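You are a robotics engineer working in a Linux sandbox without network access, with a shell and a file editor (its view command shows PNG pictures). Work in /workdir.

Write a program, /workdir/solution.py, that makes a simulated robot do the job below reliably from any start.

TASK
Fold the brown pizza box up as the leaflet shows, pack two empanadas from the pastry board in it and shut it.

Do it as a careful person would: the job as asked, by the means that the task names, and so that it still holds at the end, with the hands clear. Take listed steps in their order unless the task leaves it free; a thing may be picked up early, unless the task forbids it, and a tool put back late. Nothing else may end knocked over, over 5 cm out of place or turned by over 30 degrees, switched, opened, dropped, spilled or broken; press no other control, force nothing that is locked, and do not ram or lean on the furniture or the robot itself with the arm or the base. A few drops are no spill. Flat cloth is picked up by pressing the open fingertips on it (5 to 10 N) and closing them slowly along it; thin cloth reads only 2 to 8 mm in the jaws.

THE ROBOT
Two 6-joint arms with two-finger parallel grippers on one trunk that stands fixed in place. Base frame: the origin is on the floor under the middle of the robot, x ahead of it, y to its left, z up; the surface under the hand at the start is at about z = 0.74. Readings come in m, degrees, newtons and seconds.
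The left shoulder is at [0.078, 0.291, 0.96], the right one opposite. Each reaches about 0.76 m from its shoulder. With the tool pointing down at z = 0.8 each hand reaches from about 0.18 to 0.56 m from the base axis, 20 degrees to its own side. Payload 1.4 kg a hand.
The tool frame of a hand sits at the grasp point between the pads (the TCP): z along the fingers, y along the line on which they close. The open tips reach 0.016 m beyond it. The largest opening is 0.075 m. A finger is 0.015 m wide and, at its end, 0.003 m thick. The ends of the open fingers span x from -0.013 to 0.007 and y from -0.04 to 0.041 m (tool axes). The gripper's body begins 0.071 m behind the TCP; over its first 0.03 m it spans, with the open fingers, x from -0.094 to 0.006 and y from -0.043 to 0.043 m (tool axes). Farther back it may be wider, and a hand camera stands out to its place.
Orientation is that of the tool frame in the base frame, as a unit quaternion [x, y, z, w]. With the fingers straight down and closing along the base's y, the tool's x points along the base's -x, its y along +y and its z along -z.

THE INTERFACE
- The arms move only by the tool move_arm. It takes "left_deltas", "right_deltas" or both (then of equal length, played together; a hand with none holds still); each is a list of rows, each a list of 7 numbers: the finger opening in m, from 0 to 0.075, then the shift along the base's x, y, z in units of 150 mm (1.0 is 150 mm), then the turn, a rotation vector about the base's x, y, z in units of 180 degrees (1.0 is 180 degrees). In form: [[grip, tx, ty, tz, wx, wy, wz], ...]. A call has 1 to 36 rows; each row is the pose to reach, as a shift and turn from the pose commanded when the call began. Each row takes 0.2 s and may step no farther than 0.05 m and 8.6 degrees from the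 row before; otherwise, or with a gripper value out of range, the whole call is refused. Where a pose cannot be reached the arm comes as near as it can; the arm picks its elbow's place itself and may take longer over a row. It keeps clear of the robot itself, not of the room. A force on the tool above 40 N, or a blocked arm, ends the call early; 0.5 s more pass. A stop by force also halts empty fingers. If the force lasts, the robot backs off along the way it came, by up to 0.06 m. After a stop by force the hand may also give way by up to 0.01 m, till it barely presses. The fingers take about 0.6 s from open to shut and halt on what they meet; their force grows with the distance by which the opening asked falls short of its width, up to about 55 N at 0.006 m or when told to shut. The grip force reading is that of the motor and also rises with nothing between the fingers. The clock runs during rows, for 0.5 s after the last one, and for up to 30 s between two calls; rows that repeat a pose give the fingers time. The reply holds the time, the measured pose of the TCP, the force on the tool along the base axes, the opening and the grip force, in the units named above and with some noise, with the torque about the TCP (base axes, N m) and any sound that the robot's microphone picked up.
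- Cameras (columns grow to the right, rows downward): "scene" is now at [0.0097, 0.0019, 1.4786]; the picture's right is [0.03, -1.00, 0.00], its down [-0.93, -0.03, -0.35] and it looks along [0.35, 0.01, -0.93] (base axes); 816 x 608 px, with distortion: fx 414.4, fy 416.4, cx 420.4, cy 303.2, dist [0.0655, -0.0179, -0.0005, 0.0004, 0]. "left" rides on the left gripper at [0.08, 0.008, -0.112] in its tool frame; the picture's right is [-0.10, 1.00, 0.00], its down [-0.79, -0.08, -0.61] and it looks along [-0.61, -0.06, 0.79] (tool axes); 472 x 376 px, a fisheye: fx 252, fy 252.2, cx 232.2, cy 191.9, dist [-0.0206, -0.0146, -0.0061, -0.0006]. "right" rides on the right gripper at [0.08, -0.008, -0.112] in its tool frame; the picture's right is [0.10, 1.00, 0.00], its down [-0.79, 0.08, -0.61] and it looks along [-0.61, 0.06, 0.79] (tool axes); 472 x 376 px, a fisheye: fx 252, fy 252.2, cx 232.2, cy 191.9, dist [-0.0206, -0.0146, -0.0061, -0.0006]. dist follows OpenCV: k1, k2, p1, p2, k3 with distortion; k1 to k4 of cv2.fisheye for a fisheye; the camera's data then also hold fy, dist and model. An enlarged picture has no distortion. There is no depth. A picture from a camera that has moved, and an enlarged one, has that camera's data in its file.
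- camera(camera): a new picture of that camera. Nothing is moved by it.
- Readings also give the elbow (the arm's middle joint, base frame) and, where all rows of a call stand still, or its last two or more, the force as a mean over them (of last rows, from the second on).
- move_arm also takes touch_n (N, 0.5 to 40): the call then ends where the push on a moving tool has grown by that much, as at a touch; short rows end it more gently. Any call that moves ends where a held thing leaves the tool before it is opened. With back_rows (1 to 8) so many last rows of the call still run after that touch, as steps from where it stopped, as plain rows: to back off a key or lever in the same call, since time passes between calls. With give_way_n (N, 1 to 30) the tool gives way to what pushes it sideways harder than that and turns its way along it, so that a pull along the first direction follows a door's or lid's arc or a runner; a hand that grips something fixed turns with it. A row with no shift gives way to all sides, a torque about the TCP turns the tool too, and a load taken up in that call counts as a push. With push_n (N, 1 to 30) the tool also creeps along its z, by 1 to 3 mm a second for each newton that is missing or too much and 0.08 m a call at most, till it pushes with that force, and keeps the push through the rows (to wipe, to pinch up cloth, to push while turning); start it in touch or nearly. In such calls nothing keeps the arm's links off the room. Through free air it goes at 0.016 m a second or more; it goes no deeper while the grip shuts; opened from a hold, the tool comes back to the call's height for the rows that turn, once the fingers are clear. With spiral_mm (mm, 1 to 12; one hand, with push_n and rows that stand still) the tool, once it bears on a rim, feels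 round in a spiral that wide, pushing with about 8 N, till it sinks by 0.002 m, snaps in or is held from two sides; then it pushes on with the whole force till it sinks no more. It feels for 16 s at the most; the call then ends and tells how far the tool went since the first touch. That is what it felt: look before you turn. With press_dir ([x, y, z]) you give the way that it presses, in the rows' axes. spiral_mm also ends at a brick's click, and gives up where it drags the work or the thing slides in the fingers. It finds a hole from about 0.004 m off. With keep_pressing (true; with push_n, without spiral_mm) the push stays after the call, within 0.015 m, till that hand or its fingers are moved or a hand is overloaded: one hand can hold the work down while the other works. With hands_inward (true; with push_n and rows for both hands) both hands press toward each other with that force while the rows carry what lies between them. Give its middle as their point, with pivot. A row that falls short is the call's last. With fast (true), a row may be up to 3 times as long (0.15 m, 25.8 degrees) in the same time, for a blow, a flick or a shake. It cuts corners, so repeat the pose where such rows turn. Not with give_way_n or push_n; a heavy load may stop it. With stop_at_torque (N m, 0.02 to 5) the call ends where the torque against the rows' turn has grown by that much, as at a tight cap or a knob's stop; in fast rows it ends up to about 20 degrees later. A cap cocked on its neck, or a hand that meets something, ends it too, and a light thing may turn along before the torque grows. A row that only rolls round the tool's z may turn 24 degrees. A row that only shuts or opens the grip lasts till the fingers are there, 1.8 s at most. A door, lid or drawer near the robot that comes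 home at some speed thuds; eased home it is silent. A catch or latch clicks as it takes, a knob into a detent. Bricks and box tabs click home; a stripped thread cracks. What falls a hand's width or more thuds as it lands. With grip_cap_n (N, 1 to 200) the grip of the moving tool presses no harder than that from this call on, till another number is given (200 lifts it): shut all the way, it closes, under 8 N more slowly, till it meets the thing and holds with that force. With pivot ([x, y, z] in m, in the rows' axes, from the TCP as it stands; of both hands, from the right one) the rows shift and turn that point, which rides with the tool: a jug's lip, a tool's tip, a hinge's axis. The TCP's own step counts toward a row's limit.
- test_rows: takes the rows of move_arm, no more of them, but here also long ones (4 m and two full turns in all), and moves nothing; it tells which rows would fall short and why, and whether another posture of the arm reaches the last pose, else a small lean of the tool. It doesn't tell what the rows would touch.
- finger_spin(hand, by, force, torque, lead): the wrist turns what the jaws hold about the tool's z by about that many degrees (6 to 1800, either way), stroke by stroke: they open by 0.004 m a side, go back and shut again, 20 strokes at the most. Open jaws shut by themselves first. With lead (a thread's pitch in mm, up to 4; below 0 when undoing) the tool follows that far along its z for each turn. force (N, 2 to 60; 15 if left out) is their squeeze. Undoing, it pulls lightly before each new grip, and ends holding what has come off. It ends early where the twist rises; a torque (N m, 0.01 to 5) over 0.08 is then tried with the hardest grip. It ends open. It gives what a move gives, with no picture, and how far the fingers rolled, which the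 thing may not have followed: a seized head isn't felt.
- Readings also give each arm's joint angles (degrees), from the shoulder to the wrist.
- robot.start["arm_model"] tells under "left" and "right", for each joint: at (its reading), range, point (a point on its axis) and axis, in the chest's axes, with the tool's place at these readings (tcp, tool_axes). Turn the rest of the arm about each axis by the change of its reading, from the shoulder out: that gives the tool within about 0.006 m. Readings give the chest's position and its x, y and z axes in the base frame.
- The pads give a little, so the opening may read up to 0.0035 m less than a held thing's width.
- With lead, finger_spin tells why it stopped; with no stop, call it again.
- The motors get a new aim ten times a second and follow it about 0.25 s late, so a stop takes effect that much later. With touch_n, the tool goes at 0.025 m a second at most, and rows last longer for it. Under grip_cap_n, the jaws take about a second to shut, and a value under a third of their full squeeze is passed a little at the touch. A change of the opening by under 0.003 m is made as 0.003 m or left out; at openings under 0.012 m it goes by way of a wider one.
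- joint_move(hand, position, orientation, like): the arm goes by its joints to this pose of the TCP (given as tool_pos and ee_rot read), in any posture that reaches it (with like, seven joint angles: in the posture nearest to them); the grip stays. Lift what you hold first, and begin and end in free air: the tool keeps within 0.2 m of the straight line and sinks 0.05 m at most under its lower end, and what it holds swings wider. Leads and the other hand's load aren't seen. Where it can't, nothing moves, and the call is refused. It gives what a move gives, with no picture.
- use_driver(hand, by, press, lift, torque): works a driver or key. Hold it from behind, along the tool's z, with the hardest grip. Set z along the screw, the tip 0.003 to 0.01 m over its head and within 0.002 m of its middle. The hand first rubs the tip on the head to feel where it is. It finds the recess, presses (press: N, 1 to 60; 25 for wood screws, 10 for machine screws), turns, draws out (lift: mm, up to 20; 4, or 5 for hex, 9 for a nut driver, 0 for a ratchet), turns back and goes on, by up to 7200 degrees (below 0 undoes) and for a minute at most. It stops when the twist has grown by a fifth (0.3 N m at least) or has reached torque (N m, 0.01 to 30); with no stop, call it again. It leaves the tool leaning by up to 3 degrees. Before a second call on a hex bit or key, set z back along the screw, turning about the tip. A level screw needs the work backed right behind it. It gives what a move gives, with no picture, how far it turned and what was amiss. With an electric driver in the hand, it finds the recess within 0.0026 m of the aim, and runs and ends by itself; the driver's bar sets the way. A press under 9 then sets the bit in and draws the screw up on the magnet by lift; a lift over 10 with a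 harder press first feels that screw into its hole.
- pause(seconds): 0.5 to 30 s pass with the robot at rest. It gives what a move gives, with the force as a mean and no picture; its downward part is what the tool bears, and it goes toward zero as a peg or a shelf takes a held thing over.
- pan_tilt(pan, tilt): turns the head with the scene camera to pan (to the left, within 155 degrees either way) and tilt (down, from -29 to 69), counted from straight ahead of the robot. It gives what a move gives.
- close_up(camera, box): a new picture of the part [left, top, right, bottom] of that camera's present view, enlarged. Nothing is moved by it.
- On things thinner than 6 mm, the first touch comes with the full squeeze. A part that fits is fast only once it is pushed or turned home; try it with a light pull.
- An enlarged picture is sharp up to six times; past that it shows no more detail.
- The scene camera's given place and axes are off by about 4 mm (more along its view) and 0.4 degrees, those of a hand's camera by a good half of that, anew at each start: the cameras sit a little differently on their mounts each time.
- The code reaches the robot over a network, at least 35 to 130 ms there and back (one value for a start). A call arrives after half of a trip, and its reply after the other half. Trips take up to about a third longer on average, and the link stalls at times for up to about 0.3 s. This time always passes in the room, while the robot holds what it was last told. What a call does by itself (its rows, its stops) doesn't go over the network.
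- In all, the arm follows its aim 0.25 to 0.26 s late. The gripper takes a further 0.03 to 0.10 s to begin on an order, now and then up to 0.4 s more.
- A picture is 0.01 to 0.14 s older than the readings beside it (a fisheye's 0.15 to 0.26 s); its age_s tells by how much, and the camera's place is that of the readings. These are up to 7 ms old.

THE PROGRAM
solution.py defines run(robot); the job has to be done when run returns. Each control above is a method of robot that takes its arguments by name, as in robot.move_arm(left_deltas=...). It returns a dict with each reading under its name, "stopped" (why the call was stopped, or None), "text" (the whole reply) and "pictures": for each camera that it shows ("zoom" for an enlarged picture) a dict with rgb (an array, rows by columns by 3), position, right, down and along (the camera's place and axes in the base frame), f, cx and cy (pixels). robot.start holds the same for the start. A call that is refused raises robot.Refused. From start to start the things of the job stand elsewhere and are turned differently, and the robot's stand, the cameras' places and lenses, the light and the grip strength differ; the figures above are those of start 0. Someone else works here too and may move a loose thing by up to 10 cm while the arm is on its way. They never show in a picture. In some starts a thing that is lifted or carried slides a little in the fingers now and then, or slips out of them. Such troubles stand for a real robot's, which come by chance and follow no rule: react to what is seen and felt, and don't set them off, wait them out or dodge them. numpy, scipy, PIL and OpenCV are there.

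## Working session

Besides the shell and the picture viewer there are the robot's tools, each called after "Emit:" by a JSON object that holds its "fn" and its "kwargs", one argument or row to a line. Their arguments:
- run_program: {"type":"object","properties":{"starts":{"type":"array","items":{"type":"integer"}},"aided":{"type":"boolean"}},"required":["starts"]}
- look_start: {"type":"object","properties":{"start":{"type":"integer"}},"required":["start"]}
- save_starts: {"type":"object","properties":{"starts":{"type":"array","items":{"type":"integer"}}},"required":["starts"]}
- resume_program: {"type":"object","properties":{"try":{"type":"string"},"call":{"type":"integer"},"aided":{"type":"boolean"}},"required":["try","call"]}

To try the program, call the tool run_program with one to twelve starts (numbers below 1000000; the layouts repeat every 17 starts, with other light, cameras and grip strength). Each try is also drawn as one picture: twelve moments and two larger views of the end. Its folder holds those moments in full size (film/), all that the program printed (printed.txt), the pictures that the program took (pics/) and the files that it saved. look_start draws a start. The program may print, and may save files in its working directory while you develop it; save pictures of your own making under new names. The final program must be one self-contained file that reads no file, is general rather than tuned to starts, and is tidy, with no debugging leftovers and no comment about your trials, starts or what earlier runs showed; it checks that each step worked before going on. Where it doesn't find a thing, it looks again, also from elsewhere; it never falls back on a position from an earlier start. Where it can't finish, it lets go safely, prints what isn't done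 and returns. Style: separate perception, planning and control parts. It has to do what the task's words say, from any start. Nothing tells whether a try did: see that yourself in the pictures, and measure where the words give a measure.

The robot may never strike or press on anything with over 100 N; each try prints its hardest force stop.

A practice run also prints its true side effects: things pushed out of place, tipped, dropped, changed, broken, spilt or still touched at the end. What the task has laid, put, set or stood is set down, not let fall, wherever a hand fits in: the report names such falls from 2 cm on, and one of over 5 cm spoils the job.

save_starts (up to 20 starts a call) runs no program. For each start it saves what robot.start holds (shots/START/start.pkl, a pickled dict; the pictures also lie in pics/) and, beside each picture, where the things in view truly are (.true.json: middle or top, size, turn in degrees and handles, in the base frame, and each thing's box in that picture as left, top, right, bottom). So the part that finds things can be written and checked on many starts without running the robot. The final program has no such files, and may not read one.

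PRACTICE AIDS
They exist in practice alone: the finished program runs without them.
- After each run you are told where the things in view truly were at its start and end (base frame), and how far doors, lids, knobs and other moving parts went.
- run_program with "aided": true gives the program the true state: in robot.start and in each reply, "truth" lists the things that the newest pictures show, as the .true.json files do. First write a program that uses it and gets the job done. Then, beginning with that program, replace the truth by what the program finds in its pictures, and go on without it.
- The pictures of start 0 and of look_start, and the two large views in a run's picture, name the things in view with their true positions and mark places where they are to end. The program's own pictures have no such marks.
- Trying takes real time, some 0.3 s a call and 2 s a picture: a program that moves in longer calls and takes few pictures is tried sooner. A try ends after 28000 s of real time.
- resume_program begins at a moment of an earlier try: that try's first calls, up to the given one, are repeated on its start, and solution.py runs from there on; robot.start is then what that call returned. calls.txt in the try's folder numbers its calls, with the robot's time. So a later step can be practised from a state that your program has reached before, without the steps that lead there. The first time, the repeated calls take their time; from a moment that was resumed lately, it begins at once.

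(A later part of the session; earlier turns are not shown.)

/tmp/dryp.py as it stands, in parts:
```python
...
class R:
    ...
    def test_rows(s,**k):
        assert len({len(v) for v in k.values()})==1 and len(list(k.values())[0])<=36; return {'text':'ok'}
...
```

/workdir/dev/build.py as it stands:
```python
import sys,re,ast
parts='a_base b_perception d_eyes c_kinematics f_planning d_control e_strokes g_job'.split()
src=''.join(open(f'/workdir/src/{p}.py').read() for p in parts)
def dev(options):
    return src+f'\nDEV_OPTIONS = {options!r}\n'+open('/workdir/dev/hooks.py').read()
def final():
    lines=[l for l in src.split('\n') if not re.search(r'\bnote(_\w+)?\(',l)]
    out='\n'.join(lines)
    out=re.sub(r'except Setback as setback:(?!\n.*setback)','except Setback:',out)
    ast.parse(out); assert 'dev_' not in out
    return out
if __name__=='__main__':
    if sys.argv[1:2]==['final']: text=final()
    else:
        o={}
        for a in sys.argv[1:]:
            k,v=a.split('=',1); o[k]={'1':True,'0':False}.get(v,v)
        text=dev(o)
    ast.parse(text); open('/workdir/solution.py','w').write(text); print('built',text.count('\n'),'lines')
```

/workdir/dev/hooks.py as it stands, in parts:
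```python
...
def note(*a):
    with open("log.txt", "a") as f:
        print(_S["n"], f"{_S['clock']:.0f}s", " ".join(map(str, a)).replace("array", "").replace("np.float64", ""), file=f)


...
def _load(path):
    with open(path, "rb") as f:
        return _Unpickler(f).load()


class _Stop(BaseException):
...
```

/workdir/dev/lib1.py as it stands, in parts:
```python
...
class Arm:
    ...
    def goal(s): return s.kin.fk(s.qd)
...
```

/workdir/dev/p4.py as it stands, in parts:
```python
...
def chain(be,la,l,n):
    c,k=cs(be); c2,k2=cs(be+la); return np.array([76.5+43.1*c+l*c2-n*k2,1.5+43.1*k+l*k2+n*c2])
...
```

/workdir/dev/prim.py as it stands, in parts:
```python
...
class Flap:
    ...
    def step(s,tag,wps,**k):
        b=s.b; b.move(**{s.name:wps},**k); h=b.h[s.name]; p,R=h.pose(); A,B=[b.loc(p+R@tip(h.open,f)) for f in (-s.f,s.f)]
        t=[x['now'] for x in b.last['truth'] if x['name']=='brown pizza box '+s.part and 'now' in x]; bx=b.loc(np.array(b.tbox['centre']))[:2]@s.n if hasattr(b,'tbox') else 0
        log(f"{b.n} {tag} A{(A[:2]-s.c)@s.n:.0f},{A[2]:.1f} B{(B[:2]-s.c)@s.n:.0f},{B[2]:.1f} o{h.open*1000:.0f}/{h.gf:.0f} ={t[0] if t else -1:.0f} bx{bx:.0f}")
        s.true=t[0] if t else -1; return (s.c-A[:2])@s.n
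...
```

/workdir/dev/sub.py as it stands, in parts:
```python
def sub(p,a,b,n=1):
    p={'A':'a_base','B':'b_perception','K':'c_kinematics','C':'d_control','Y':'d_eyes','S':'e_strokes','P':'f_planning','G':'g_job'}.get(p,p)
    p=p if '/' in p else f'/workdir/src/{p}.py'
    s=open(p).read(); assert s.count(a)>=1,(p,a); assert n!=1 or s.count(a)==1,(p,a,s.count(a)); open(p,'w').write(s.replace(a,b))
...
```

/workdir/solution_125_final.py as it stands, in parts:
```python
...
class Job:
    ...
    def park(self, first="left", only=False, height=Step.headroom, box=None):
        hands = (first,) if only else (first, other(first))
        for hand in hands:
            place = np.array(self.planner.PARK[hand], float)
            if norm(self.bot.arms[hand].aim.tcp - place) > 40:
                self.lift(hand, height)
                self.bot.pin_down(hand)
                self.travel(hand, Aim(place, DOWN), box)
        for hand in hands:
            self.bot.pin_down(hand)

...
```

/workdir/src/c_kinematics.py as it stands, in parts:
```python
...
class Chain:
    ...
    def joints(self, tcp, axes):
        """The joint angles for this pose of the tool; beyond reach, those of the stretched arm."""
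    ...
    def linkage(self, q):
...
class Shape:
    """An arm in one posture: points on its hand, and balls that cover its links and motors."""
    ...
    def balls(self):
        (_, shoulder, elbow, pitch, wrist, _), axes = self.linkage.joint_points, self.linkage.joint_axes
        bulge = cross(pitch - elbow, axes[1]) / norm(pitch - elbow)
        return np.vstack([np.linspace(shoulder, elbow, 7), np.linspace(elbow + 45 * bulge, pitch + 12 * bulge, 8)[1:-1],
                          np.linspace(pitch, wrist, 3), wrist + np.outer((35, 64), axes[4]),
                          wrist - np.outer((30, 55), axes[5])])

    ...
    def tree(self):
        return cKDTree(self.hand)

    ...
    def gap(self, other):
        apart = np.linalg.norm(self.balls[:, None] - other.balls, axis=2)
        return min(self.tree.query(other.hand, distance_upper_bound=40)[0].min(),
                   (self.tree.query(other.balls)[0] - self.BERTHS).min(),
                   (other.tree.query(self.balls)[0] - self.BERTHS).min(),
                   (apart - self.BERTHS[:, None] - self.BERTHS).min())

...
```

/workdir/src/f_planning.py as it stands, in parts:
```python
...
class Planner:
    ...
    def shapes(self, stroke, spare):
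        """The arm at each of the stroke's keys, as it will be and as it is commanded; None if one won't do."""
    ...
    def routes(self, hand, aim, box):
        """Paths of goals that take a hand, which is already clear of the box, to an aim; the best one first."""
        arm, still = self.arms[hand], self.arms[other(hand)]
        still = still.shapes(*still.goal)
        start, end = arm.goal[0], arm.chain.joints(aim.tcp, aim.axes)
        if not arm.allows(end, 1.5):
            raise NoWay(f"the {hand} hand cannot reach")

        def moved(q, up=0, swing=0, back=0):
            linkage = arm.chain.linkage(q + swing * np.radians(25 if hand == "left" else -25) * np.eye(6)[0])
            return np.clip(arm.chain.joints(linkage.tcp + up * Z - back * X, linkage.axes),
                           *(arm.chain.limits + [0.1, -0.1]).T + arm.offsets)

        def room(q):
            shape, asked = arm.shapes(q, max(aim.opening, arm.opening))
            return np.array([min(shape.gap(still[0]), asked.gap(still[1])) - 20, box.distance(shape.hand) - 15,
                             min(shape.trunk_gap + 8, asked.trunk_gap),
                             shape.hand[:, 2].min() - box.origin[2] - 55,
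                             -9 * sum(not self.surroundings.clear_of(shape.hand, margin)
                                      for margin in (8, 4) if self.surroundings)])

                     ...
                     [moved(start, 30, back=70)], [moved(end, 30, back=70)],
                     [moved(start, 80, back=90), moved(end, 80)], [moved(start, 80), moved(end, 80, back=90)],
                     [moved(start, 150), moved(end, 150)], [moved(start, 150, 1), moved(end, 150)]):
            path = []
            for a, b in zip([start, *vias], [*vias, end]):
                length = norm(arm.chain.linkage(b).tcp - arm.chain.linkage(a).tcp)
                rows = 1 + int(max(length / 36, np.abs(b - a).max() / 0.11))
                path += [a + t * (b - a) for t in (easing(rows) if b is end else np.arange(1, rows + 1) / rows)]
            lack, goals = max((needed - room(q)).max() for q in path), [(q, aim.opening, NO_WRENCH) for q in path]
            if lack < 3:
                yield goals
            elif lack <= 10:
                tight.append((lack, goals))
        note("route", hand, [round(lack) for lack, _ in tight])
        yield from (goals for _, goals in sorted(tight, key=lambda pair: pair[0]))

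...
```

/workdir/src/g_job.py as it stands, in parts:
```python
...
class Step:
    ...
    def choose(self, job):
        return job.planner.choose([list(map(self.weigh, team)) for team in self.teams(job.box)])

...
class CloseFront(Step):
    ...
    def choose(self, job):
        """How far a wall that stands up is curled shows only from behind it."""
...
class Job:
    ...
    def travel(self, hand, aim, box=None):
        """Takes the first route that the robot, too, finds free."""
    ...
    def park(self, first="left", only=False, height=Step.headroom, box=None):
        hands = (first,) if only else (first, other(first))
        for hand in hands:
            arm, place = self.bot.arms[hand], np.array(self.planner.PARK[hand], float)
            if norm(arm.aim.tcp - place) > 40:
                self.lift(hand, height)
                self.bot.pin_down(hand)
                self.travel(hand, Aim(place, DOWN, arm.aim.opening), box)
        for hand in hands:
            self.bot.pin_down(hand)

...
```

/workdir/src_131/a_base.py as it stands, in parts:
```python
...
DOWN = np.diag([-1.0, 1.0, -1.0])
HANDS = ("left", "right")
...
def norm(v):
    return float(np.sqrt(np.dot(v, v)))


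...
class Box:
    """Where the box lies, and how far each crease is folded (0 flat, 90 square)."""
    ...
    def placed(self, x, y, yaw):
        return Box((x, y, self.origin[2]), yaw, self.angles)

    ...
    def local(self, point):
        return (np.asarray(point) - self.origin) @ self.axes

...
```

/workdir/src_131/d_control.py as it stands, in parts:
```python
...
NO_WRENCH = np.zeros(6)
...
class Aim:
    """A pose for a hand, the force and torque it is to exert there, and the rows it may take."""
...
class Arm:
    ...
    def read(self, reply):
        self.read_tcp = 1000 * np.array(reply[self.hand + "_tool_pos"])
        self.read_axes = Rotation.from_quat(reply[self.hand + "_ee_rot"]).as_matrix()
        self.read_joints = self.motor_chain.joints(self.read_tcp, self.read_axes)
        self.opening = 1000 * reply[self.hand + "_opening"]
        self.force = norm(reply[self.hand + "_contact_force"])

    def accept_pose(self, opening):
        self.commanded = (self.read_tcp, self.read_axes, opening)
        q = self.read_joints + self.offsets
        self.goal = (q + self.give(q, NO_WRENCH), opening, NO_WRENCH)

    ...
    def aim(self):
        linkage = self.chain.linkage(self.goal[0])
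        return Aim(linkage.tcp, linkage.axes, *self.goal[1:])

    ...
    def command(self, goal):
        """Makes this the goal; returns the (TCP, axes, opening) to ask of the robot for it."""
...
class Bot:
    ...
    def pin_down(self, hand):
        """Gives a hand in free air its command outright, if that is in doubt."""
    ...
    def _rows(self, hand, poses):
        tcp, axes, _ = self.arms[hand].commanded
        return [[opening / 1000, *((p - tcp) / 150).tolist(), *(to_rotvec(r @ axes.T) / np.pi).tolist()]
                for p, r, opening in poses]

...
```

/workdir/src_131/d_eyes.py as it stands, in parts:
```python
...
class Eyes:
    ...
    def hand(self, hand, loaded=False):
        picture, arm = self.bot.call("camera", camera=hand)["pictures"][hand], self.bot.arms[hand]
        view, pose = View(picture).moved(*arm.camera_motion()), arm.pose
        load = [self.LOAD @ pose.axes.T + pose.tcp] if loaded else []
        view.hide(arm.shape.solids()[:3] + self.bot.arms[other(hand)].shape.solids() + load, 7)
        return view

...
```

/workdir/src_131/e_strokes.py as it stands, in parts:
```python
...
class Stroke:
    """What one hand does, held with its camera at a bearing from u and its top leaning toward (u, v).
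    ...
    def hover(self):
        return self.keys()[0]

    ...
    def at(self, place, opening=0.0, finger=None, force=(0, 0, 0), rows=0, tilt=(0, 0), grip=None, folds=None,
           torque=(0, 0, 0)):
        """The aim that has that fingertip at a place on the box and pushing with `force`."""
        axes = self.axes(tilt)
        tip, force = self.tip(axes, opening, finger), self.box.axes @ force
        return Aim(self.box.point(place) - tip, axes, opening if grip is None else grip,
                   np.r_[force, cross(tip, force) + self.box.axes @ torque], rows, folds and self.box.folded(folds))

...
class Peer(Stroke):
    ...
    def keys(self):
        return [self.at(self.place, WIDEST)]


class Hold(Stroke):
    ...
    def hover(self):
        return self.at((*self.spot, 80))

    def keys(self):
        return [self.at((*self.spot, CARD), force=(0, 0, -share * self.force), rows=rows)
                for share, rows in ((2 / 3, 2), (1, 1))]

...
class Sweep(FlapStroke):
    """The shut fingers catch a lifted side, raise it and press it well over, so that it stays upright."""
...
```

```bash
cd /workdir && cat > /tmp/g3.py <<'E'
exec(open('/workdir/dev/env.py').read())
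job,st=_load('/workdir/runs/134_start225/ck_269.pkl')
arm=job.bot.arms['right']
print(np.degrees(arm.offsets),arm.chain.base,arm.motor_chain.base)
for box in (job.box,job.box.placed(354.3,80,5.1)):
 for lean in ((-6,-15),(0,-30),(0,-15),(-6,-30)):
  for aside in (-10,-40):
    s=Sweep('right',box,270,lean,0,panel='near side',aside=aside); a=s.hover(); q=arm.chain.joints(a.tcp,a.axes); sh,ask=arm.shapes(q,0)
    i=ask.hand[:,0].argmin()
    print(lean,aside,bool(job.planner.shapes(s,0)),bool(job.planner.shapes(s,1)),'gap',round(sh.trunk_gap),round(ask.trunk_gap),np.degrees(q-arm.offsets).round(),'minx',ask.hand[i].round(),ask.local[i].round(),'own',(ask.tree.query(ask.balls[:11])[0]-ask.RADII[:11]).round())
print(ask.balls.round())
E
python3 /tmp/g3.py; grep -n "SHELF" src/*.py; ls dev; cat /tmp/dry.out
```

```text
[-0.1 -1.2 -0.2 -2.  -1.3  3.1] [  49.1 -285.1  958.4] [  60.1 -300.   960. ]
(-6, -15) -10 True False gap 29 25 [67. 27. 94. 47.  2. 23.] minx [166. 104. 936.] [-92.  43. -97.] own [185. 173. 171. 177. 192. 214. 219. 240. 211. 182. 152.]
(-6, -15) -40 True False gap 29 26 [ 65.  22. 101.  44.   3.  25.] minx [168.  74. 937.] [-92.  43. -97.] own [161. 154. 158. 170. 191. 218. 226. 246. 216. 185. 155.]
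(0, -30) -10 True True gap 28 25 [ 60.  20. 107.  31.  17.  26.] minx [177.  -2. 882.] [  4.  43. -66.] own [176. 178. 189. 207. 231. 257. 263. 268. 233. 199. 165.]
(0, -30) -40 True True gap 28 26 [ 57.  15. 113.  30.  18.  29.] minx [178. -32. 883.] [  4.  43. -66.] own [156. 163. 179. 202. 229. 258. 265. 269. 235. 200. 166.]
(0, -15) -10 True True gap 35 32 [64. 29. 90. 51.  8. 25.] minx [176.  18. 890.] [  4.  43. -66.] own [193. 179. 173. 176. 188. 208. 211. 235. 206. 178. 149.]
(0, -15) -40 True True gap 36 33 [62. 24. 98. 49.  9. 27.] minx [177. -12. 891.] [  4.  43. -66.] own [170. 160. 160. 170. 188. 212. 219. 241. 211. 181. 152.]
(-6, -30) -10 True False gap 21 17 [ 63.  17. 111.  26.  11.  24.] minx [168.  69. 949.] [-92.  43. -97.] own [170. 175. 188. 209. 235. 262. 268. 272. 237. 202. 168.]
(-6, -30) -40 True False gap 21 18 [ 60.  13. 117.  25.  12.  27.] minx [169.  39. 949.] [-92.  43. -97.] own [149. 159. 178. 203. 232. 262. 270. 273. 238. 203. 169.]
(-6, -15) -10 False False gap 29 25 [66. 26. 95. 46.  3. 25.] minx [165.  99. 936.] [-92.  43. -97.] own [185. 174. 172. 179. 194. 216. 221. 242. 212. 183. 153.]
(-6, -15) -40 True False gap 30 27 [ 64.  21. 102.  44.   4.  28.] minx [168.  69. 937.] [-92.  43. -97.] own [162. 156. 160. 173. 193. 220. 229. 248. 217. 186. 155.]
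(0, -30) -10 True True gap 29 26 [ 60.  19. 107.  32.  18.  29.] minx [179.  78. 927.] [-92.  43. -66.] own [179. 180. 191. 209. 232. 258. 263. 268. 233. 199. 165.]
(0, -30) -40 True True gap 30 28 [ 56.  15. 113.  31.  20.  32.] minx [181.  48. 928.] [-92.  43. -66.] own [160. 166. 182. 204. 231. 259. 266. 269. 234. 200. 166.]
(0, -15) -10 True True gap 36 33 [64. 28. 91. 51.  9. 27.] minx [176. 106. 911.] [-92.  43. -66.] own [194. 180. 175. 178. 191. 210. 213. 237. 208. 178. 150.]
(0, -15) -40 True True gap 37 35 [61. 24. 98. 49. 10. 30.] minx [178.  77. 912.] [-92.  43. -66.] own [172. 163. 163. 173. 190. 215. 222. 243. 212. 182. 152.]
(-6, -30) -10 True False gap 22 18 [ 62.  17. 111.  26.  12.  27.] minx [168.  63. 949.] [-92.  43. -97.] own [171. 176. 190. 210. 236. 263. 269. 272. 237. 202. 168.]
(-6, -30) -40 True False gap 22 19 [ 59.  12. 117.  25.  14.  30.] minx [170.  33. 950.] [-92.  43. -97.] own [152. 162. 180. 206. 234. 263. 271. 273. 238. 203. 169.]
[[  70. -283.  960.]
 [  75. -275. 1003.]
 [  80. -266. 1046.]
 [  85. -258. 1089.]
 [  90. -250. 1132.]
 [  95. -242. 1175.]
 [  99. -234. 1218.]
 [ 127. -188. 1226.]
 [ 139. -167. 1199.]
 [ 152. -145. 1172.]
 [ 165. -124. 1146.]
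 [ 177. -103. 1119.]
 [ 190.  -82. 1092.]
 [ 198.  -67. 1056.]
 [ 206.  -54. 1023.]
 [ 214.  -40.  989.]
 [ 231.  -13. 1004.]
 [ 244.   10. 1016.]
 [ 215.  -26.  963.]
 [ 215.  -14.  941.]]
src/d_eyes.py:26:    SHELF = np.array([(x, y, 900.0) for x in (-100, 160) for y in np.linspace(-430, 430, 9)])
src/d_eyes.py:51:        view.hide([self.SHELF, *self.drawings, *arms], 3)
an1.py
an2.py
an3.py
an4.py
an5.py
an6.py
an7.py
bounds.pkl
build.py
cal1.py
calib.pkl
clear.py
crop.py
do1.py
dry.py
dry2.py
e1.py
e10.py
e11.py
e12.py
e13.py
e14.py
e15.py
e16.py
e17.py
e18.py
e19.py
e2.py
e20.py
e21.py
e22.py
e23.py
e24.py
e25.py
e26.py
e27.py
e28.py
e29.py
e3.py
e30.py
e31.py
e32.py
e33.py
e34.py
e35.py
e36.py
e37.py
e38.py
e39.py
e4.py
e40.py
e41.py
e42.py
e43.py
e44.py
e45.py
e46.py
e47.py
e48.py
e49.py
e5.py
e50.py
e51.py
e52.py
e6.py
e7.py
e8.py
e9.py
ears.py
ears2.py
env.py
fe.py
fit1.py
fit10.py
fit11.py
fit12.py
fit13.py
fit14.py
fit2.py
fit3.py
fit4.py
fit5.py
fit6.py
fit7.py
fit8.py
fit9.py
fl.py
fl2.py
fl3.py
flap4.py
flap5.py
flat.py
fw.py
geom.py
hooks.py
kin.py
lg.py
lib0.py
lib1.py
lint.py
lt.py
map.py
mk.sh
newfood.py
newvis.py
p2.py
p3.py
p4.py
p5.py
plan.py
prim.py
prim_pinch.py
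prim_two.py
probe1.py
probe2.py
probe3.py
probe4.py
reach1.py
rect.py
sb.py
seq.py
sheet.py
st.py
sub.py
sw.py
t1.py
t10.py
t11.py
t2.py
t3.py
t4.py
t5.py
t6.py
t7.py
t8.py
t9.py
tk.py
top.py
v1.py
v2.py
v3.py
v4.py
vcache.py
vindex.pkl
w1.py
w2.py
w3.py
w4.py
w5.py
w6.py
w7.py
w8.py
w9.py
x1.py
x2.py
```

```bash
cd /workdir && cat > /tmp/do.py <<'E'
import re
def probe(job):
    for a in job.bot.arms.values():
        a.offsets=np.zeros(6); a.chain=copy.copy(a.motor_chain); a.accept_pose(min(a.opening,75))
    job.bot.astray.update(HANDS); job.park()
    out=[]
    for hand,sg in (('right',-1),('left',1)):
        arm=job.bot.arms[hand]
        job.travel(hand,Aim(np.array([330,60*sg,900.]),DOWN)); job.bot.astray.add(hand); job.bot.pin_down(hand)
        cases=[(270,(0,-15),0),(270,(0,-15),75),(270,(0,0),0),(270,(-6,-30),0),(225,(0,-15),0),(180,(0,0),0)] if hand=='right' else [(90,(0,0),75),(90,(0,15),0)]
        for cam,lean,op in cases:
            for y in ((70,-60) if (cam,lean,op)==cases[0] and hand=='right' else (70,) if hand=='right' else (100,280)):
                for z in (2,25,50,75,100,140):
                    s=Stroke(hand,Box((0,0,740.),0),cam,lean,0); xs=np.linspace(300,160,36) if cam in (90,270) else np.linspace(340,200,36)
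                    aims=[s.at((x,y,z),op) for x in xs]
                    t=job.bot.robot.test_rows(**{hand+'_deltas':job.bot._rows(hand,[(a.tcp,a.axes,op) for a in aims])})['text']
                    m=re.search(r'\(row (\d+): ([^;]*); short by ([\d.]+)',t)
                    if m:
                        a=aims[int(m[1])-1]; sh=Shape(arm.motor_chain.linkage(arm.motor_chain.joints(a.tcp,a.axes)),op)
                        out.append((hand,cam,lean,op,y,z,a.tcp,a.axes,m[2],float(m[3])))
                        note(hand,cam,lean,op,y,z,'x',xs[int(m[1])-1],m[2][-12:],m[3],'gap',round(sh.trunk_gap))
        job.park()
    _pickle.dump(out,open('/workdir/dev/trunk2.pkl','wb'))
    raise _Stop()
globals()['re']=re
probe(job)
E
python3 dev/build.py truth=0 resume=/workdir/runs/130_start208/ck_265.pkl "do=$(cat /tmp/do.py)"; cat /tmp/dry.out; ls /tmp/dry -t | head -3
```

```text
built 3143 lines
start 6 1 moves 4 whole calls 691 pics 107 robot 896s cpu 66s
start 5 1 moves 2 whole calls 677 pics 101 robot 894s cpu 44s
start 8 1 moves 2 whole calls 665 pics 98 robot 875s cpu 48s
start 14 1 moves 5 startpic calls 701 pics 112 robot 926s cpu 110s
start 6 2 moves 4 whole calls 691 pics 107 robot 906s cpu 57s
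start 4 1 moves 3 whole calls 679 pics 103 robot 873s cpu 62s
    303 425s route left [9, 9, 7, 7, 8, 4]
start 0 1 moves 5 whole calls 707 pics 112 robot 920s cpu 150s
start 10 1 moves 5 whole calls 701 pics 112 robot 919s cpu 89s
4_3
5_2
6_2
```

Emit:
{"fn": "resume_program", "kwargs": {
  "try": "131_start225",
  "call": 267
}}

```text
start 225: the program ran to its end; ended at 337 s after 78 calls; force stops 0; side effects: none; picture: runs/135_start225/film.png
truly, at the start (base frame, m): brown pizza box middle [0.274, 0.017, 0.741], turned -13.0 degrees; empanada middle [0.252, -0.275, 0.769], turned -106.0 degrees; brown pizza box inside top [0.274, 0.019, 0.743], turned -13.0 degrees; empanada middle [0.339, -0.309, 0.769], turned -118.0 degrees; brown pizza box lid flap middle [0.335, 0.29, 0.741], turned to 0.0 degrees (shut 90.0, open 0.0); pastry board middle [0.295, -0.292, 0.747], turned -111.0 degrees; brown pizza box left lid wing middle [0.226, 0.227, 0.741], turned to 0.0 degrees (shut 90.0, open 0.0); brown pizza box lid middle [0.316, 0.204, 0.741], turned to 0.0 degrees (shut 90.0, open 0.0); brown pizza box inner wall middle [0.241, -0.127, 0.741], turned to 0.0 degrees (shut 90.0, open 0.0); brown pizza box wall top middle [0.247, -0.103, 0.741], turned to -0.0 degrees (shut 90.0, open 0.0); brown pizza box right front ear middle [0.352, -0.103, 0.741], turned to -0.0 degrees (shut 90.0, open 0.0); brown pizza box right lid wing middle [0.408, 0.186, 0.741], turned to 0.0 degrees (shut 90.0, open 0.0); brown pizza box front wall middle [0.252, -0.079, 0.741], turned to -0.0 degrees (shut 90.0, open 0.0); rusty sieve middle [0.42, -0.48, 0.786], turned -90.0 degrees; brown pizza box back wall middle [0.296, 0.113, 0.741], turned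 to -0.0 degrees (shut 90.0, open 0.0); brown pizza box left back ear middle [0.195, 0.135, 0.741], turned to 0.0 degrees (shut 90.0, open 0.0)
truly, at the end (base frame, m): brown pizza box middle [0.352, 0.08, 0.742], turned 3.0 degrees; empanada middle [0.252, -0.275, 0.769], turned -106.0 degrees; brown pizza box inside top [0.352, 0.082, 0.743], turned 3.0 degrees; empanada middle [0.339, -0.309, 0.769], turned -118.0 degrees; new sieve middle [0.31, -0.56, 0.786], turned -90.0 degrees; rusty sieve middle [0.42, -0.48, 0.786], turned -90.0 degrees; ring nut middle [0.21, -0.59, 0.75], turned -180.0 degrees; brown pizza box lid flap middle [0.336, 0.36, 0.742], turned to 0.0 degrees (shut 90.0, open 0.0); pastry board middle [0.295, -0.292, 0.747], turned -111.0 degrees; brown pizza box left lid wing middle [0.248, 0.269, 0.742], turned to 0.1 degrees (shut 90.0, open 0.0); brown pizza box lid middle [0.341, 0.271, 0.742], turned to -0.0 degrees (shut 90.0, open 0.0); brown pizza box right lid wing middle [0.434, 0.279, 0.742], turned to 0.0 degrees (shut 90.0, open 0.0); brown pizza box left back ear middle [0.245, 0.172, 0.75], turned to 0.0 degrees (shut 90.0, open 0.0); brown pizza box back wall middle [0.346, 0.178, 0.742], turned to 0.0 degrees (shut 90.0, open 0.0); brown pizza box right back ear middle [0.443, 0.178, 0.763], turned to -36.0 degrees (shut 90.0, open 0.0); leaflet middle [0.659, -0.548, 0.873], turned -84.0 degrees
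truly, parts that move: brown pizza box lid flap turns from 90 (shut) to 0 (open) degrees: 0 at the start, 0 to 0 on the way, 0 at the end; brown pizza box left lid wing turns from 90 (shut) to 0 (open) degrees: 0 at the start, 0 to 0.1 on the way, 0.1 at the end; brown pizza box lid turns from 90 (shut) to 0 (open) degrees: 0 at the start, 0 to 0 on the way, -0 at the end; brown pizza box inner wall turns from 90 (shut) to 0 (open) degrees: 0 at the start, 0 to 0.1 on the way, 0.1 at the end; brown pizza box wall top turns from 90 (shut) to 0 (open) degrees: -0 at the start, -0 to 0.1 on the way, 0.1 at the end; brown pizza box right front ear turns from 90 (shut) to 0 (open) degrees: -0 at the start, -35.6 to -0 on the way, -35.6 at the end; brown pizza box right lid wing turns from 90 (shut) to 0 (open) degrees: 0 at the start, 0 to 0 on the way, 0 at the end; brown pizza box front wall turns from 90 (shut) to 0 (open) degrees: -0 at the start, -0 to 0.1 on the way, 0.1 at the end
```

```bash
cd /workdir; cut -d' ' -f3- runs/135_start225/log.txt | cut -c1-120; cat /tmp/dry.out
```

```text
PIN left [0. 0. 0.]
PIN right [-0.5 -0.2 -0.3]
PIN right [ 0.4 -0.8  2.1]
right 270 (0, -15) 0 70 2 x 204.0 robot's body 0.003 gap -4
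right 270 (0, -15) 0 70 25 x 196.0 robot's body 0.004 gap -12
right 270 (0, -15) 0 70 50 x 184.0 robot's body 0.004 gap -3
right 270 (0, -15) 0 70 75 x 172.0 robot's body 0.005 gap -3
right 270 (0, -15) 0 70 100 x 164.0 robot's body 0.005 gap -5
right 270 (0, -15) 0 -60 2 x 204.0 robot's body 0.003 gap -4
right 270 (0, -15) 0 -60 25 x 196.0 robot's body 0.004 gap -12
right 270 (0, -15) 0 -60 50 x 184.0 robot's body 0.004 gap -3
right 270 (0, -15) 0 -60 75 x 172.0 robot's body 0.005 gap -3
right 270 (0, -15) 0 -60 100 x 164.0 robot's body 0.005 gap -6
right 270 (0, -15) 75 70 2 x 204.0 robot's body 0.003 gap -21
right 270 (0, -15) 75 70 25 x 196.0 robot's body 0.004 gap -28
right 270 (0, -15) 75 70 50 x 184.0 robot's body 0.004 gap -41
right 270 (0, -15) 75 70 75 x 172.0 robot's body 0.005 gap -40
right 270 (0, -15) 75 70 100 x 164.0 robot's body 0.005 gap -43
right 270 (0, 0) 0 70 2 x 204.0 robot's body 0.003 gap -4
right 270 (0, 0) 0 70 25 x 204.0 robot's body 0.003 gap -4
right 270 (0, 0) 0 70 50 x 184.0 robot's body 0.003 gap -2
right 270 (0, 0) 0 70 75 x 172.0 robot's body 0.004 gap -4
right 270 (0, 0) 0 70 100 x 164.0 robot's body 0.005 gap -5
right 270 (-6, -30) 0 70 2 x 212.0 robot's body 0.006 gap -8
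right 270 (-6, -30) 0 70 25 x 204.0 robot's body 0.007 gap -15
right 270 (-6, -30) 0 70 50 x 204.0 robot's body 0.004 gap -12
right 270 (-6, -30) 0 70 75 x 180.0 robot's body 0.006 gap -3
right 270 (-6, -30) 0 70 100 x 164.0 robot's body 0.007 gap -8
right 225 (0, -15) 0 70 2 x 228.0 robot's body 0.005 gap -21
PIN left [-3.   0.8 -2.2]
left 90 (0, 0) 75 100 2 x 204.0 robot's body 0.003 gap -20
left 90 (0, 0) 75 100 25 x 204.0 robot's body 0.003 gap -20
left 90 (0, 0) 75 100 50 x 184.0 robot's body 0.003 gap -36
left 90 (0, 0) 75 100 75 x 172.0 robot's body 0.004 gap -42
left 90 (0, 0) 75 100 100 x 164.0 robot's body 0.005 gap -43
left 90 (0, 0) 75 280 2 x 204.0 robot's body 0.003 gap -20
left 90 (0, 0) 75 280 25 x 204.0 robot's body 0.003 gap -20
left 90 (0, 0) 75 280 50 x 184.0 robot's body 0.003 gap -36
left 90 (0, 0) 75 280 75 x 172.0 robot's body 0.004 gap -42
left 90 (0, 0) 75 280 100 x 164.0 robot's body 0.005 gap -43
left 90 (0, 15) 0 100 2 x 204.0 robot's body 0.003 gap -4
left 90 (0, 15) 0 100 25 x 196.0 robot's body 0.004 gap -12
left 90 (0, 15) 0 100 50 x 184.0 robot's body 0.004 gap -3
left 90 (0, 15) 0 100 75 x 172.0 robot's body 0.005 gap -3
left 90 (0, 15) 0 100 100 x 164.0 robot's body 0.005 gap -5
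left 90 (0, 15) 0 280 2 x 204.0 robot's body 0.003 gap -4
left 90 (0, 15) 0 280 25 x 196.0 robot's body 0.004 gap -12
left 90 (0, 15) 0 280 50 x 184.0 robot's body 0.004 gap -3
left 90 (0, 15) 0 280 75 x 172.0 robot's body 0.005 gap -3
left 90 (0, 15) 0 280 100 x 164.0 robot's body 0.005 gap -16
left 90 (0, 15) 0 280 140 x 160.0 robot's body 0.007 gap -20
STOPPED
start 6 1 moves 4 whole calls 691 pics 107 robot 896s cpu 66s
start 5 1 moves 2 whole calls 677 pics 101 robot 894s cpu 44s
start 8 1 moves 2 whole calls 665 pics 98 robot 875s cpu 48s
start 14 1 moves 5 startpic calls 701 pics 112 robot 926s cpu 110s
start 6 2 moves 4 whole calls 691 pics 107 robot 906s cpu 57s
start 4 1 moves 3 whole calls 679 pics 103 robot 873s cpu 62s
    303 425s route left [9, 9, 7, 7, 8, 4]
start 0 1 moves 5 whole calls 707 pics 112 robot 920s cpu 150s
start 10 1 moves 5 whole calls 701 pics 112 robot 919s cpu 89s
```

```bash
cd /workdir && grep "TEXT" runs/134_start225/log.txt | sed -n '7p;18p' | cut -c150-; cat > /tmp/g3.py <<'E'
exec(open('/workdir/dev/env.py').read())
for n in (269,286,308,369):
    job,st=_load(f'/workdir/runs/134_start225/ck_{n}.pkl'); step=job.steps[0]; step.lies_too_flat=lambda *a:False
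    s,h=step.choose(job); print(n,s,s.aside,h,h.spot)
    R,L=job.bot.arms['right'],job.bot.arms['left']
    a=job.planner.shapes(s,0)[0][1]; b=job.planner.shapes(h,0)[-1][1]
    d,i=a.tree.query(b.hand); k=d.argmin(); print('  hands',d.min().round(),a.local[i[k]].round(),b.local[k].round())
    print('  R hand-L balls',(a.tree.query(b.balls)[0]-a.RADII).round()); print('  L hand-R balls',(b.tree.query(a.balls)[0]-a.RADII).round()[10:])
    D=np.linalg.norm(a.balls[:,None]-b.balls,axis=2)-a.RADII[:,None]-a.RADII; print('  balls',D.min().round(),divmod(D.argmin(),len(D)))
    k=h.keys()[-1]; L.goal=(L.chain.joints(k.tcp,k.axes),0,k.wrench)
    p=next(job.planner.routes('right',s.hover(),job.box)); 
    for g in p[:-6]: R.command(g)
    for g in p[-6:]:
        c=R.command(g); q=R.motor_chain.joints(c[0],c[1]); sh=Shape(R.motor_chain.linkage(q),0); print('    ',len(p),c[0].round(),np.degrees(q).round(),round(sh.trunk_gap),round(sh.gap(b)),R.opening)
E
python3 /tmp/g3.py
```

```text
e reaches the last pose from here; it does with the tool turned b
aches the last pose from here; it does with the tool turned by [-Traceback (most recent call last):
  File "/tmp/g3.py", line 4, in <module>
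    s,h=step.choose(job); print(n,s,s.aside,h,h.spot)
                                    ^^^^^^^
AttributeError: 'Sweep' object has no attribute 'aside'
```

```bash
cd /workdir && sed -i 's/s\.aside/s.crease/' /tmp/g3.py; python3 /tmp/g3.py
```

```text
269 Sweep(right, 270, [ -6. -15.]) [-81.5 -10. ] Hold(left, 135, [15. 25.]) (0, 15)
  hands 135.0 [-92. -43. -66.] [  66.  -20. -142.]
  R hand-L balls [170. 151. 141. 141. 147. 156. 149. 174. 153. 138. 129. 128. 134. 128. 132. 142. 171. 192. 150. 156.]
  L hand-R balls [380. 347. 315. 265. 238. 211. 198. 180. 192. 172.]
  balls 60.0 (np.int64(17), np.int64(6))
     18 [297. -37. 849.] [49. 23. 93. 53.  4. 22.] 100 68 75.0
     18 [270.  -8. 839.] [55. 24. 94. 51.  4. 22.] 72 54 75.0
     18 [240.  19. 830.] [61. 26. 94. 48.  4. 22.] 43 41 75.0
     18 [222.  32. 825.] [65. 26. 94. 46.  4. 22.] 29 36 75.0
     18 [211.  39. 821.] [67. 27. 94. 45.  4. 21.] 24 33 75.0
     18 [207.  41. 820.] [67. 27. 95. 45.  4. 21.] 22 32 75.0
286 Sweep(right, 270, [  0. -30.]) [-81.5 -10. ] Hold(left, 135, [ 0. 25.]) (35, 15)
  hands 132.0 [-59. -15. -36.] [  4. -43. -97.]
  R hand-L balls [196. 180. 172. 171. 176. 188. 182. 195. 169. 146. 129. 118. 115. 101. 107. 120. 143. 160. 131. 139.]
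  L hand-R balls [383. 348. 313. 263. 235. 206. 197. 185. 187. 168.]
  balls 83.0 (np.int64(17), np.int64(10))
     17 [302. -43. 846.] [ 42.  17. 104.  41.  15.  25.] 91 101 75.0
     17 [275. -12. 838.] [ 49.  18. 105.  37.  16.  25.] 73 86 75.0
     17 [243.  15. 830.] [ 55.  19. 106.  33.  17.  25.] 48 81 75.0
     17 [224.  29. 826.] [ 58.  19. 107.  31.  18.  25.] 33 81 75.0
     17 [212.  36. 823.] [ 60.  19. 108.  29.  18.  24.] 25 83 75.0
     17 [208.  39. 822.] [ 61.  20. 108.  29.  19.  24.] 23 84 75.0
308 Sweep(right, 270, [  0. -15.]) [-81.5 -40. ] Hold(left, 180, [ 0. 25.]) (0, 40)
  hands 95.0 [-94. -22. -56.] [  90.  -20. -142.]
  R hand-L balls [201. 190. 185. 188. 199. 216. 215. 225. 198. 175. 155. 141. 134. 117. 121. 131. 149. 161. 139. 145.]
  L hand-R balls [342. 307. 273. 222. 198. 174. 157. 141. 156. 138.]
  balls 93.0 (np.int64(17), np.int64(11))
     17 [295. -65. 852.] [44. 20. 96. 56.  9. 26.] 107 145 75.0
     17 [270. -36. 842.] [50. 22. 97. 53.  9. 26.] 81 115 75.0
     17 [242. -10. 832.] [56. 23. 97. 50. 10. 26.] 54 96 75.0
     17 [224.   3. 827.] [60. 24. 98. 49. 10. 26.] 40 92 75.0
     17 [213.  10. 824.] [62. 24. 98. 48. 11. 26.] 32 93 75.0
     17 [209.  12. 823.] [62. 24. 98. 47. 11. 26.] 30 93 75.0
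369 Sweep(right, 270, [  0. -30.]) [-81.5 -40. ] Hold(left, 135, [ 0. 10.]) (20, 40)
  hands 132.0 [-70. -17. -42.] [  4. -43. -97.]
  R hand-L balls [228. 210. 200. 197. 199. 206. 196. 206. 179. 155. 136. 122. 116. 101. 104. 114. 134. 150. 126. 135.]
  L hand-R balls [386. 350. 313. 265. 237. 208. 195. 176. 189. 170.]
  balls 85.0 (np.int64(17), np.int64(11))
     17 [301. -68. 846.] [ 39.  14. 108.  42.  18.  33.] 97 102 0.0
     17 [276. -40. 838.] [ 45.  14. 110.  38.  19.  33.] 79 87 0.0
     17 [246. -15. 830.] [ 51.  15. 112.  33.  20.  33.] 52 85 0.0
     17 [229.  -3. 827.] [ 54.  15. 113.  31.  21.  33.] 37 84 0.0
     17 [218.   4. 824.] [ 56.  15. 113.  30.  21.  33.] 29 85 0.0
     17 [214.   7. 824.] [ 57.  15. 114.  29.  21.  33.] 26 86 0.0
```

```bash
cd /workdir && cat > /tmp/e.py <<'E'
exec(open('/workdir/dev/sub.py').read())
sub('P','''            lack, goals = max((needed - room(q)).max() for q in path), [(q, aim.opening, NO_WRENCH) for q in path]
''','''            lack = max((needed - room(q)).max() for q in path)
            goals = [(q, aim.opening if row >= len(path) - 4 else wide, NO_WRENCH) for row, q in enumerate(path)]
''')
sub('P','''        start, end = arm.goal[0], arm.chain.joints(aim.tcp, aim.axes)
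''','''        start, end = arm.goal[0], arm.chain.joints(aim.tcp, aim.axes)
        wide = max(aim.opening, arm.goal[1])    # the fingers close only at the end, with nothing between them
''')
sub('G','Aim(place, DOWN, arm.aim.opening), box)','Aim(place, DOWN), box)')
E
python3 /tmp/e.py; python3 dev/build.py truth=0 resume=/workdir/runs/130_start208/ck_265.pkl "do=
for a in job.bot.arms.values():
    a.accept_pose(min(a.opening,75))
job.bot.astray.update(HANDS); job.park()
job.box=job.box.placed(352,80,3).folded({'near side':21,'far back ear':-36,'far front ear':-36})
job.travel('right',Aim(np.array([300,0,850.]),DOWN,75)); job.park(); note('opening',job.bot.arms['right'].opening)
job.look(job.steps[0].outcomes(job.box), whole=True)
def fake(s,bot):
    note('ARRIVED',s)
    raise NoWay('test')
Sweep.run=fake
RaiseSide.tries=2
RaiseSide.lies_too_flat=lambda *a: False
" "stop=fold the near back"; sed -n 445,590p src/e_strokes.py
```

```text
built 3145 lines

    touches = ("front wall", "wall top", "inner wall")
    INNER = np.array([0, 1])
    MIDDLE = -73        # of the finished wall
    SPAN = 91           # from the floor's crease to the free edge
    GRIP = 16           # how high the fingertips pinch the doubled wall

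    def on(self, v, z, opening=0, force=(0, 0), rows=0):
        return self.at((0, v, z), opening, self.INNER, (0, *force), rows)

    def astride(self, z, opening, rows=0):
        return self.at((0, self.MIDDLE, z), opening, rows=rows)

    def pinching(self, z, rows, press=0, roll=0, opening=10, torque=0):
        """Rolled, the inner fingertip takes the inner wall's foot out to the slots and down."""
        return self.at((0, self.MIDDLE + 5, z), opening + 0.5 * roll, self.INNER, (0, -1.5, -press), rows, (0, roll),
                       SHUT, torque=(-torque, 0, 0))

    def under_edge(self, angle, inward, onward, under):
        c, s = cos_sin(angle)
        return self.on(-HALF_V - self.SPAN * c, self.SPAN * s - under, 0,
                       (inward * c + onward * s, onward * c - inward * s), 2)

    def behind(self, wall, push, opening=0, roll=0, up=0, off=0, rows=3):
        """The outer finger behind the top of a wall that leans out."""
        c, s = cos_sin(wall)
        return self.at((0, -HALF_V - WALL * c - 2 - off, WALL * s + up), opening, -self.INNER, (0, push, 0), rows,
                       (0, roll))

    def over(self, angle, opening, force, pull=0, radius=31):
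        """The inner finger on the inner wall, which is curled by `angle`; a pull bends the wall's top first."""
        (c, s), (half_c, half_s) = cos_sin(angle), cos_sin(angle / 2)
        v, z = WALL_TOP * half_s + radius * s - 3 * c, WALL + WALL_TOP * half_c + radius * c + 2 * s
        return self.on(v - HALF_V, z + CARD / 2, opening, (force * c + pull * s, pull * c - force * s), 3)

    def edge(self):
        return self.box.local(self.box.corners()["inner wall"][2:].mean(0))[1:]

    def keys(self):
        wall, *curls = (self.box.angles[name] for name in self.touches)
        v = min(self.box.local(self.box.corners()[name])[:, 1].min() for name in self.touches) - 15
        first = ([self.on(v, 0), self.over(0, 0, 4)] if wall + sum(curls) < 60
                 else [self.behind(angle, 4, 40, -26, -11) for angle in (wall, 90)])
        return [self.on(v, max(85, self.edge()[1] + 25)), *first, self.over(105, 52, 5), self.astride(14, 34),
                self.pinching(self.GRIP, 0, 18, 17, torque=900), self.astride(90, WIDEST)]

    def run(self, bot):
        wall, *curls = (self.box.angles[name] for name in self.touches)
        if wall + sum(curls) < 60:
            self.raise_by_edge(bot)
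            self.roll_over(bot, 0)
        elif wall < 80 or sum(curls) < 160:
            self.raise_again(bot, wall, sum(curls))
        else:
            self.go(bot, self.astride(70, 46), self.astride(27, 46))
        clicks = bot.clicks + 2
        for attempt, squeeze in enumerate((30, 52, 52)):
            if attempt or not 10 < self.where(bot)[2] < 24:
                self.slide_down(bot)
            self.seat_tabs(bot, clicks, squeeze)
            if bot.clicks >= clicks:
                break
        self.go(bot, self.astride(20, 44, 3), self.astride(90, 44))

    def raise_by_edge(self, bot):
        v, z = self.edge()
        reached, z = np.degrees(atan2(z, -HALF_V - v)), max(z - 12, 0)
        self.go(bot, self.on(v - 14, z + 9))
        bot.settle(self.hand, 1)
        self.go(bot, self.on(v - 14, z, 0, (0, -1.5), 3), self.on(v - 3, z, 0, (2.5, -1.5), 3),
                self.on(v - 3, z, 0, (5 if reached < 15 else 2, 0), 3))
        if reached < 15 and self.where(bot)[1] > v + 15:
            raise Setback("the fingers slid over the edge")
        for part in (((10, 5, 1.2, 6), (18, 5, 1.2, 6), (27, 4, 1.2, 6)), ((38, 3, 1.6, 7), (50, 2, 1.6, 9))):
            if part[-1][0] > reached + 3:
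                self.go(bot, *(self.under_edge(*row) for row in part if row[0] > reached + 3))
                if self.where(bot)[1] > 9 - HALF_V - self.SPAN * cos_sin(part[-1][0])[0]:
                    raise Setback("the fingers slipped off the wall")
        self.go(bot, *(self.under_edge(angle, 1, 2, 12) for angle in (62, 74, 86)))

    def raise_again(self, bot, wall, curl):
        """An inner wall that is well curled gives no hold: one finger raises the wall, then the other comes down."""
        hand = (40, -26, -11) if curl > 70 else (0, 0, 0)
        start = self.behind(wall, 0, *hand, off=12 + max(0, 42 * cos_sin(wall + curl)[0]), rows=0)
        self.go(bot, replace(start, tcp=start.tcp + 45 * Z), start)
        if curl > 70:
            self.go(bot, *(self.behind(angle, 4, *hand) for angle in np.linspace(wall, 90, 4)))
            self.go(bot, self.behind(90, 3.5, 31, -12, -13, rows=5), self.behind(90, 2, 30, 0, -19, rows=5))
        else:
            self.go(bot, *(self.behind(angle, 3, up=(angle - wall) / 6) for angle in np.linspace(wall, 90, 4)))
            self.go(bot, self.over(curl + 10, 0, 3, 1, 12), self.over(curl + 25, 10, 3.4, 0.8, 22))
            self.roll_over(bot, curl + 30)

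    def roll_over(self, bot, curl):
        """A wall that leans in swings the ears under the inner wall; easing it outward lets them back."""
        for row in ((20, 0, 3.5), (45, 20, 3.4, 0.2, 28), (68, 40, 3.7, -0.5, 28), (78, 46, 3.7, -1.5, 26),
                    (90, 52, 4.1, 0.5, 28), (105, 52, 4.4, 1.8, 29), (122, 46, 4.6, 1.3, 31)):
            if row[0] > curl:
                self.go(bot, self.over(*row))
        for pull in (-2.5, -4, None):
            if self.where(bot)[2] < 43:
                break
            if pull is None:
                raise Setback("the inner wall does not go down")
            self.go(bot, self.over(85, 46, 2, pull, 26), self.over(105, 46, 4.4, pull / 2, 28), self.over(122, 46, 4.6))
        self.go(bot, self.over(140, 36, 4.7, 0.7, 33), self.over(160, 26, 4, 0, 35))

    def slide_down(self, bot):
        """Takes the doubled wall lightly near its top and slides down to where it is to be pinched."""
        self.go(bot, self.astride(24, 24), speed=40)
        self.go(bot, self.pinching(24, 10), cap=7)
        for press in (4, 8, 13, 18):
            if self.where(bot)[2] > self.GRIP + 7:
                self.go(bot, self.pinching(self.GRIP + 4, 3, press))

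    def seat_tabs(self, bot, clicks, squeeze):
        """Rolls a step past the clicks; the grip is eased before the hand rolls back, or it would draw the tabs out."""
        z, arm = self.GRIP, bot.arms[self.hand]
        for cap in (squeeze, max(squeeze, 45)):
            self.go(bot, self.pinching(z, 3, -1, opening=14), self.pinching(z, 5, -1), cap=cap)
            if arm.opening < 10.5:
                break
        if arm.opening < 5:
            raise Setback("the wall is not between the fingers")
        rolled = 0
        with suppress(NoWay):
            for roll, press in ((5, 3), (9, 12), (13, 18), (17, 22), (21, 24), (25, 24)):
                seated = bot.clicks >= clicks
                self.go(bot, self.pinching(z, 3, press, roll, torque=30 * squeeze))
                rolled = roll
                if seated:
                    break
        with suppress(NoWay):
            self.go(bot, self.pinching(z, 3, 6, rolled, torque=30 * squeeze))
        with suppress(NoWay):
            self.go(bot, self.pinching(z, 4, 3, 0.7 * rolled), cap=6)
        self.go(bot, self.astride(z, 20, 5), self.astride(z, 34, 4))


class RaiseLid(Stroke):
    """Takes the lid by a wing and swings it up and back again, which creases the back wall."""

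    def __init__(self, *stance, side):
        super().__init__(*stance)
        self.sign, self.touches = SIDES[side], (side + " wing",)
```

Emit:
{"fn": "resume_program", "kwargs": {
  "try": "131_start225",
  "call": 267
}}

```text
start 225: the program ran to its end; ended at 371 s after 40 calls; force stops 0; side effects: none; picture: runs/136_start225/film.png
truly, at the start (base frame, m): brown pizza box middle [0.274, 0.017, 0.741], turned -13.0 degrees; empanada middle [0.252, -0.275, 0.769], turned -106.0 degrees; brown pizza box inside top [0.274, 0.019, 0.743], turned -13.0 degrees; empanada middle [0.339, -0.309, 0.769], turned -118.0 degrees; brown pizza box lid flap middle [0.335, 0.29, 0.741], turned to 0.0 degrees (shut 90.0, open 0.0); pastry board middle [0.295, -0.292, 0.747], turned -111.0 degrees; brown pizza box left lid wing middle [0.226, 0.227, 0.741], turned to 0.0 degrees (shut 90.0, open 0.0); brown pizza box lid middle [0.316, 0.204, 0.741], turned to 0.0 degrees (shut 90.0, open 0.0); brown pizza box inner wall middle [0.241, -0.127, 0.741], turned to 0.0 degrees (shut 90.0, open 0.0); brown pizza box wall top middle [0.247, -0.103, 0.741], turned to -0.0 degrees (shut 90.0, open 0.0); brown pizza box right front ear middle [0.352, -0.103, 0.741], turned to -0.0 degrees (shut 90.0, open 0.0); brown pizza box right lid wing middle [0.408, 0.186, 0.741], turned to 0.0 degrees (shut 90.0, open 0.0); brown pizza box front wall middle [0.252, -0.079, 0.741], turned to -0.0 degrees (shut 90.0, open 0.0); rusty sieve middle [0.42, -0.48, 0.786], turned -90.0 degrees; brown pizza box back wall middle [0.296, 0.113, 0.741], turned to -0.0 degrees (shut 90.0, open 0.0); brown pizza box left back ear middle [0.195, 0.135, 0.741], turned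 to 0.0 degrees (shut 90.0, open 0.0)
truly, at the end (base frame, m): brown pizza box middle [0.352, 0.08, 0.742], turned 3.0 degrees; empanada middle [0.252, -0.275, 0.769], turned -106.0 degrees; brown pizza box inside top [0.352, 0.082, 0.743], turned 3.0 degrees; empanada middle [0.339, -0.309, 0.769], turned -118.0 degrees; new sieve middle [0.31, -0.56, 0.786], turned -90.0 degrees; rusty sieve middle [0.42, -0.48, 0.786], turned -90.0 degrees; brown pizza box lid flap middle [0.336, 0.359, 0.742], turned to 0.0 degrees (shut 90.0, open 0.0); ring nut middle [0.21, -0.59, 0.75], turned -180.0 degrees; pastry board middle [0.295, -0.292, 0.747], turned -111.0 degrees; brown pizza box left lid wing middle [0.248, 0.269, 0.742], turned to 0.1 degrees (shut 90.0, open 0.0); brown pizza box lid middle [0.341, 0.271, 0.742], turned to -0.0 degrees (shut 90.0, open 0.0); brown pizza box right lid wing middle [0.434, 0.279, 0.742], turned to 0.0 degrees (shut 90.0, open 0.0); brown pizza box left back ear middle [0.245, 0.172, 0.75], turned to 0.0 degrees (shut 90.0, open 0.0); brown pizza box back wall middle [0.346, 0.178, 0.742], turned to 0.0 degrees (shut 90.0, open 0.0); brown pizza box right back ear middle [0.443, 0.178, 0.763], turned to -36.0 degrees (shut 90.0, open 0.0); leaflet middle [0.659, -0.548, 0.873], turned -84.0 degrees
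truly, parts that move: brown pizza box lid flap turns from 90 (shut) to 0 (open) degrees: 0 at the start, 0 to 0 on the way, 0 at the end; brown pizza box left lid wing turns from 90 (shut) to 0 (open) degrees: 0 at the start, 0 to 0.1 on the way, 0.1 at the end; brown pizza box lid turns from 90 (shut) to 0 (open) degrees: 0 at the start, 0 to 0 on the way, -0 at the end; brown pizza box inner wall turns from 90 (shut) to 0 (open) degrees: 0 at the start, 0 to 0.1 on the way, 0.1 at the end; brown pizza box wall top turns from 90 (shut) to 0 (open) degrees: -0 at the start, -0 to 0.1 on the way, 0.1 at the end; brown pizza box right front ear turns from 90 (shut) to 0 (open) degrees: -0 at the start, -35.6 to -0 on the way, -35.6 at the end; brown pizza box right lid wing turns from 90 (shut) to 0 (open) degrees: 0 at the start, 0 to 0 on the way, 0 at the end; brown pizza box front wall turns from 90 (shut) to 0 (open) degrees: -0 at the start, -0 to 0.1 on the way, 0.1 at the end
gave up could not raise the near side
```

```bash
cd /workdir; cut -c1-150 runs/136_start225/log.txt | grep -v "   Sweep\|   Hold\|GLANCE\|empanadas"; python3 dev/build.py final && python3 dev/lint.py | head -3; awk 'length>120' solution.py | wc -l
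```

```text
265 324s PIN left [0. 0. 0.]
266 316s PIN right [-0.5 -0.2 -0.3]
271 324s opening 0.0
272 324s LOOK [354.   78.    2.8] NS:22/? NFE:0/? NBE:0/0 err[ 3.  -4.  -2.2]
273 324s STEP raise the near side box [354.   78.    2.8] FBE=-36 FFE=-36 FS=88 NS=22 TRUE FBE=-20 FFE=-20 FS=86 NS=13 |351,82,5
273 324s strokes (Sweep(right, 270, [ -6. -15.]), Hold(left, 135, [15. 25.]))
281 337s lost ((0.9986953118204749), (0.7819315347993652)) [-3.  24.  -0.2]
281 337s SETBACK raise the near side the box is not where it was
288 347s LOOK [354.   77.8   2.8] NS:22/? NFE:0/? NBE:0/0 err[ 3.  -4.2 -2.2]
289 347s STEP raise the near side box [354.   77.8   2.8] FBE=-36 FFE=-36 FS=88 NS=22 TRUE FBE=-20 FFE=-20 FS=86 NS=13 |351,82,5
289 347s strokes (Sweep(right, 270, [ -6. -30.]), Hold(left, 135, [15. 10.]))
297 360s lost ((0.9981353785533352), (0.7546127910372474)) [-4.  31.5  0. ]
297 360s SETBACK raise the near side the box is not where it was
304 370s LOOK [354.   77.5   2.8] NS:22/? NFE:0/? NBE:0/0 err[ 3.  -4.5 -2.2]
305 370s GAVE UP could not raise the near side
305 370s END TRUE FBE=-20 FFE=-20 FS=86 NS=13 |351,82,5
built 2908 lines
unused arg outcomes box 2322
unused arg outcomes box 2635
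long Counter()
0
```

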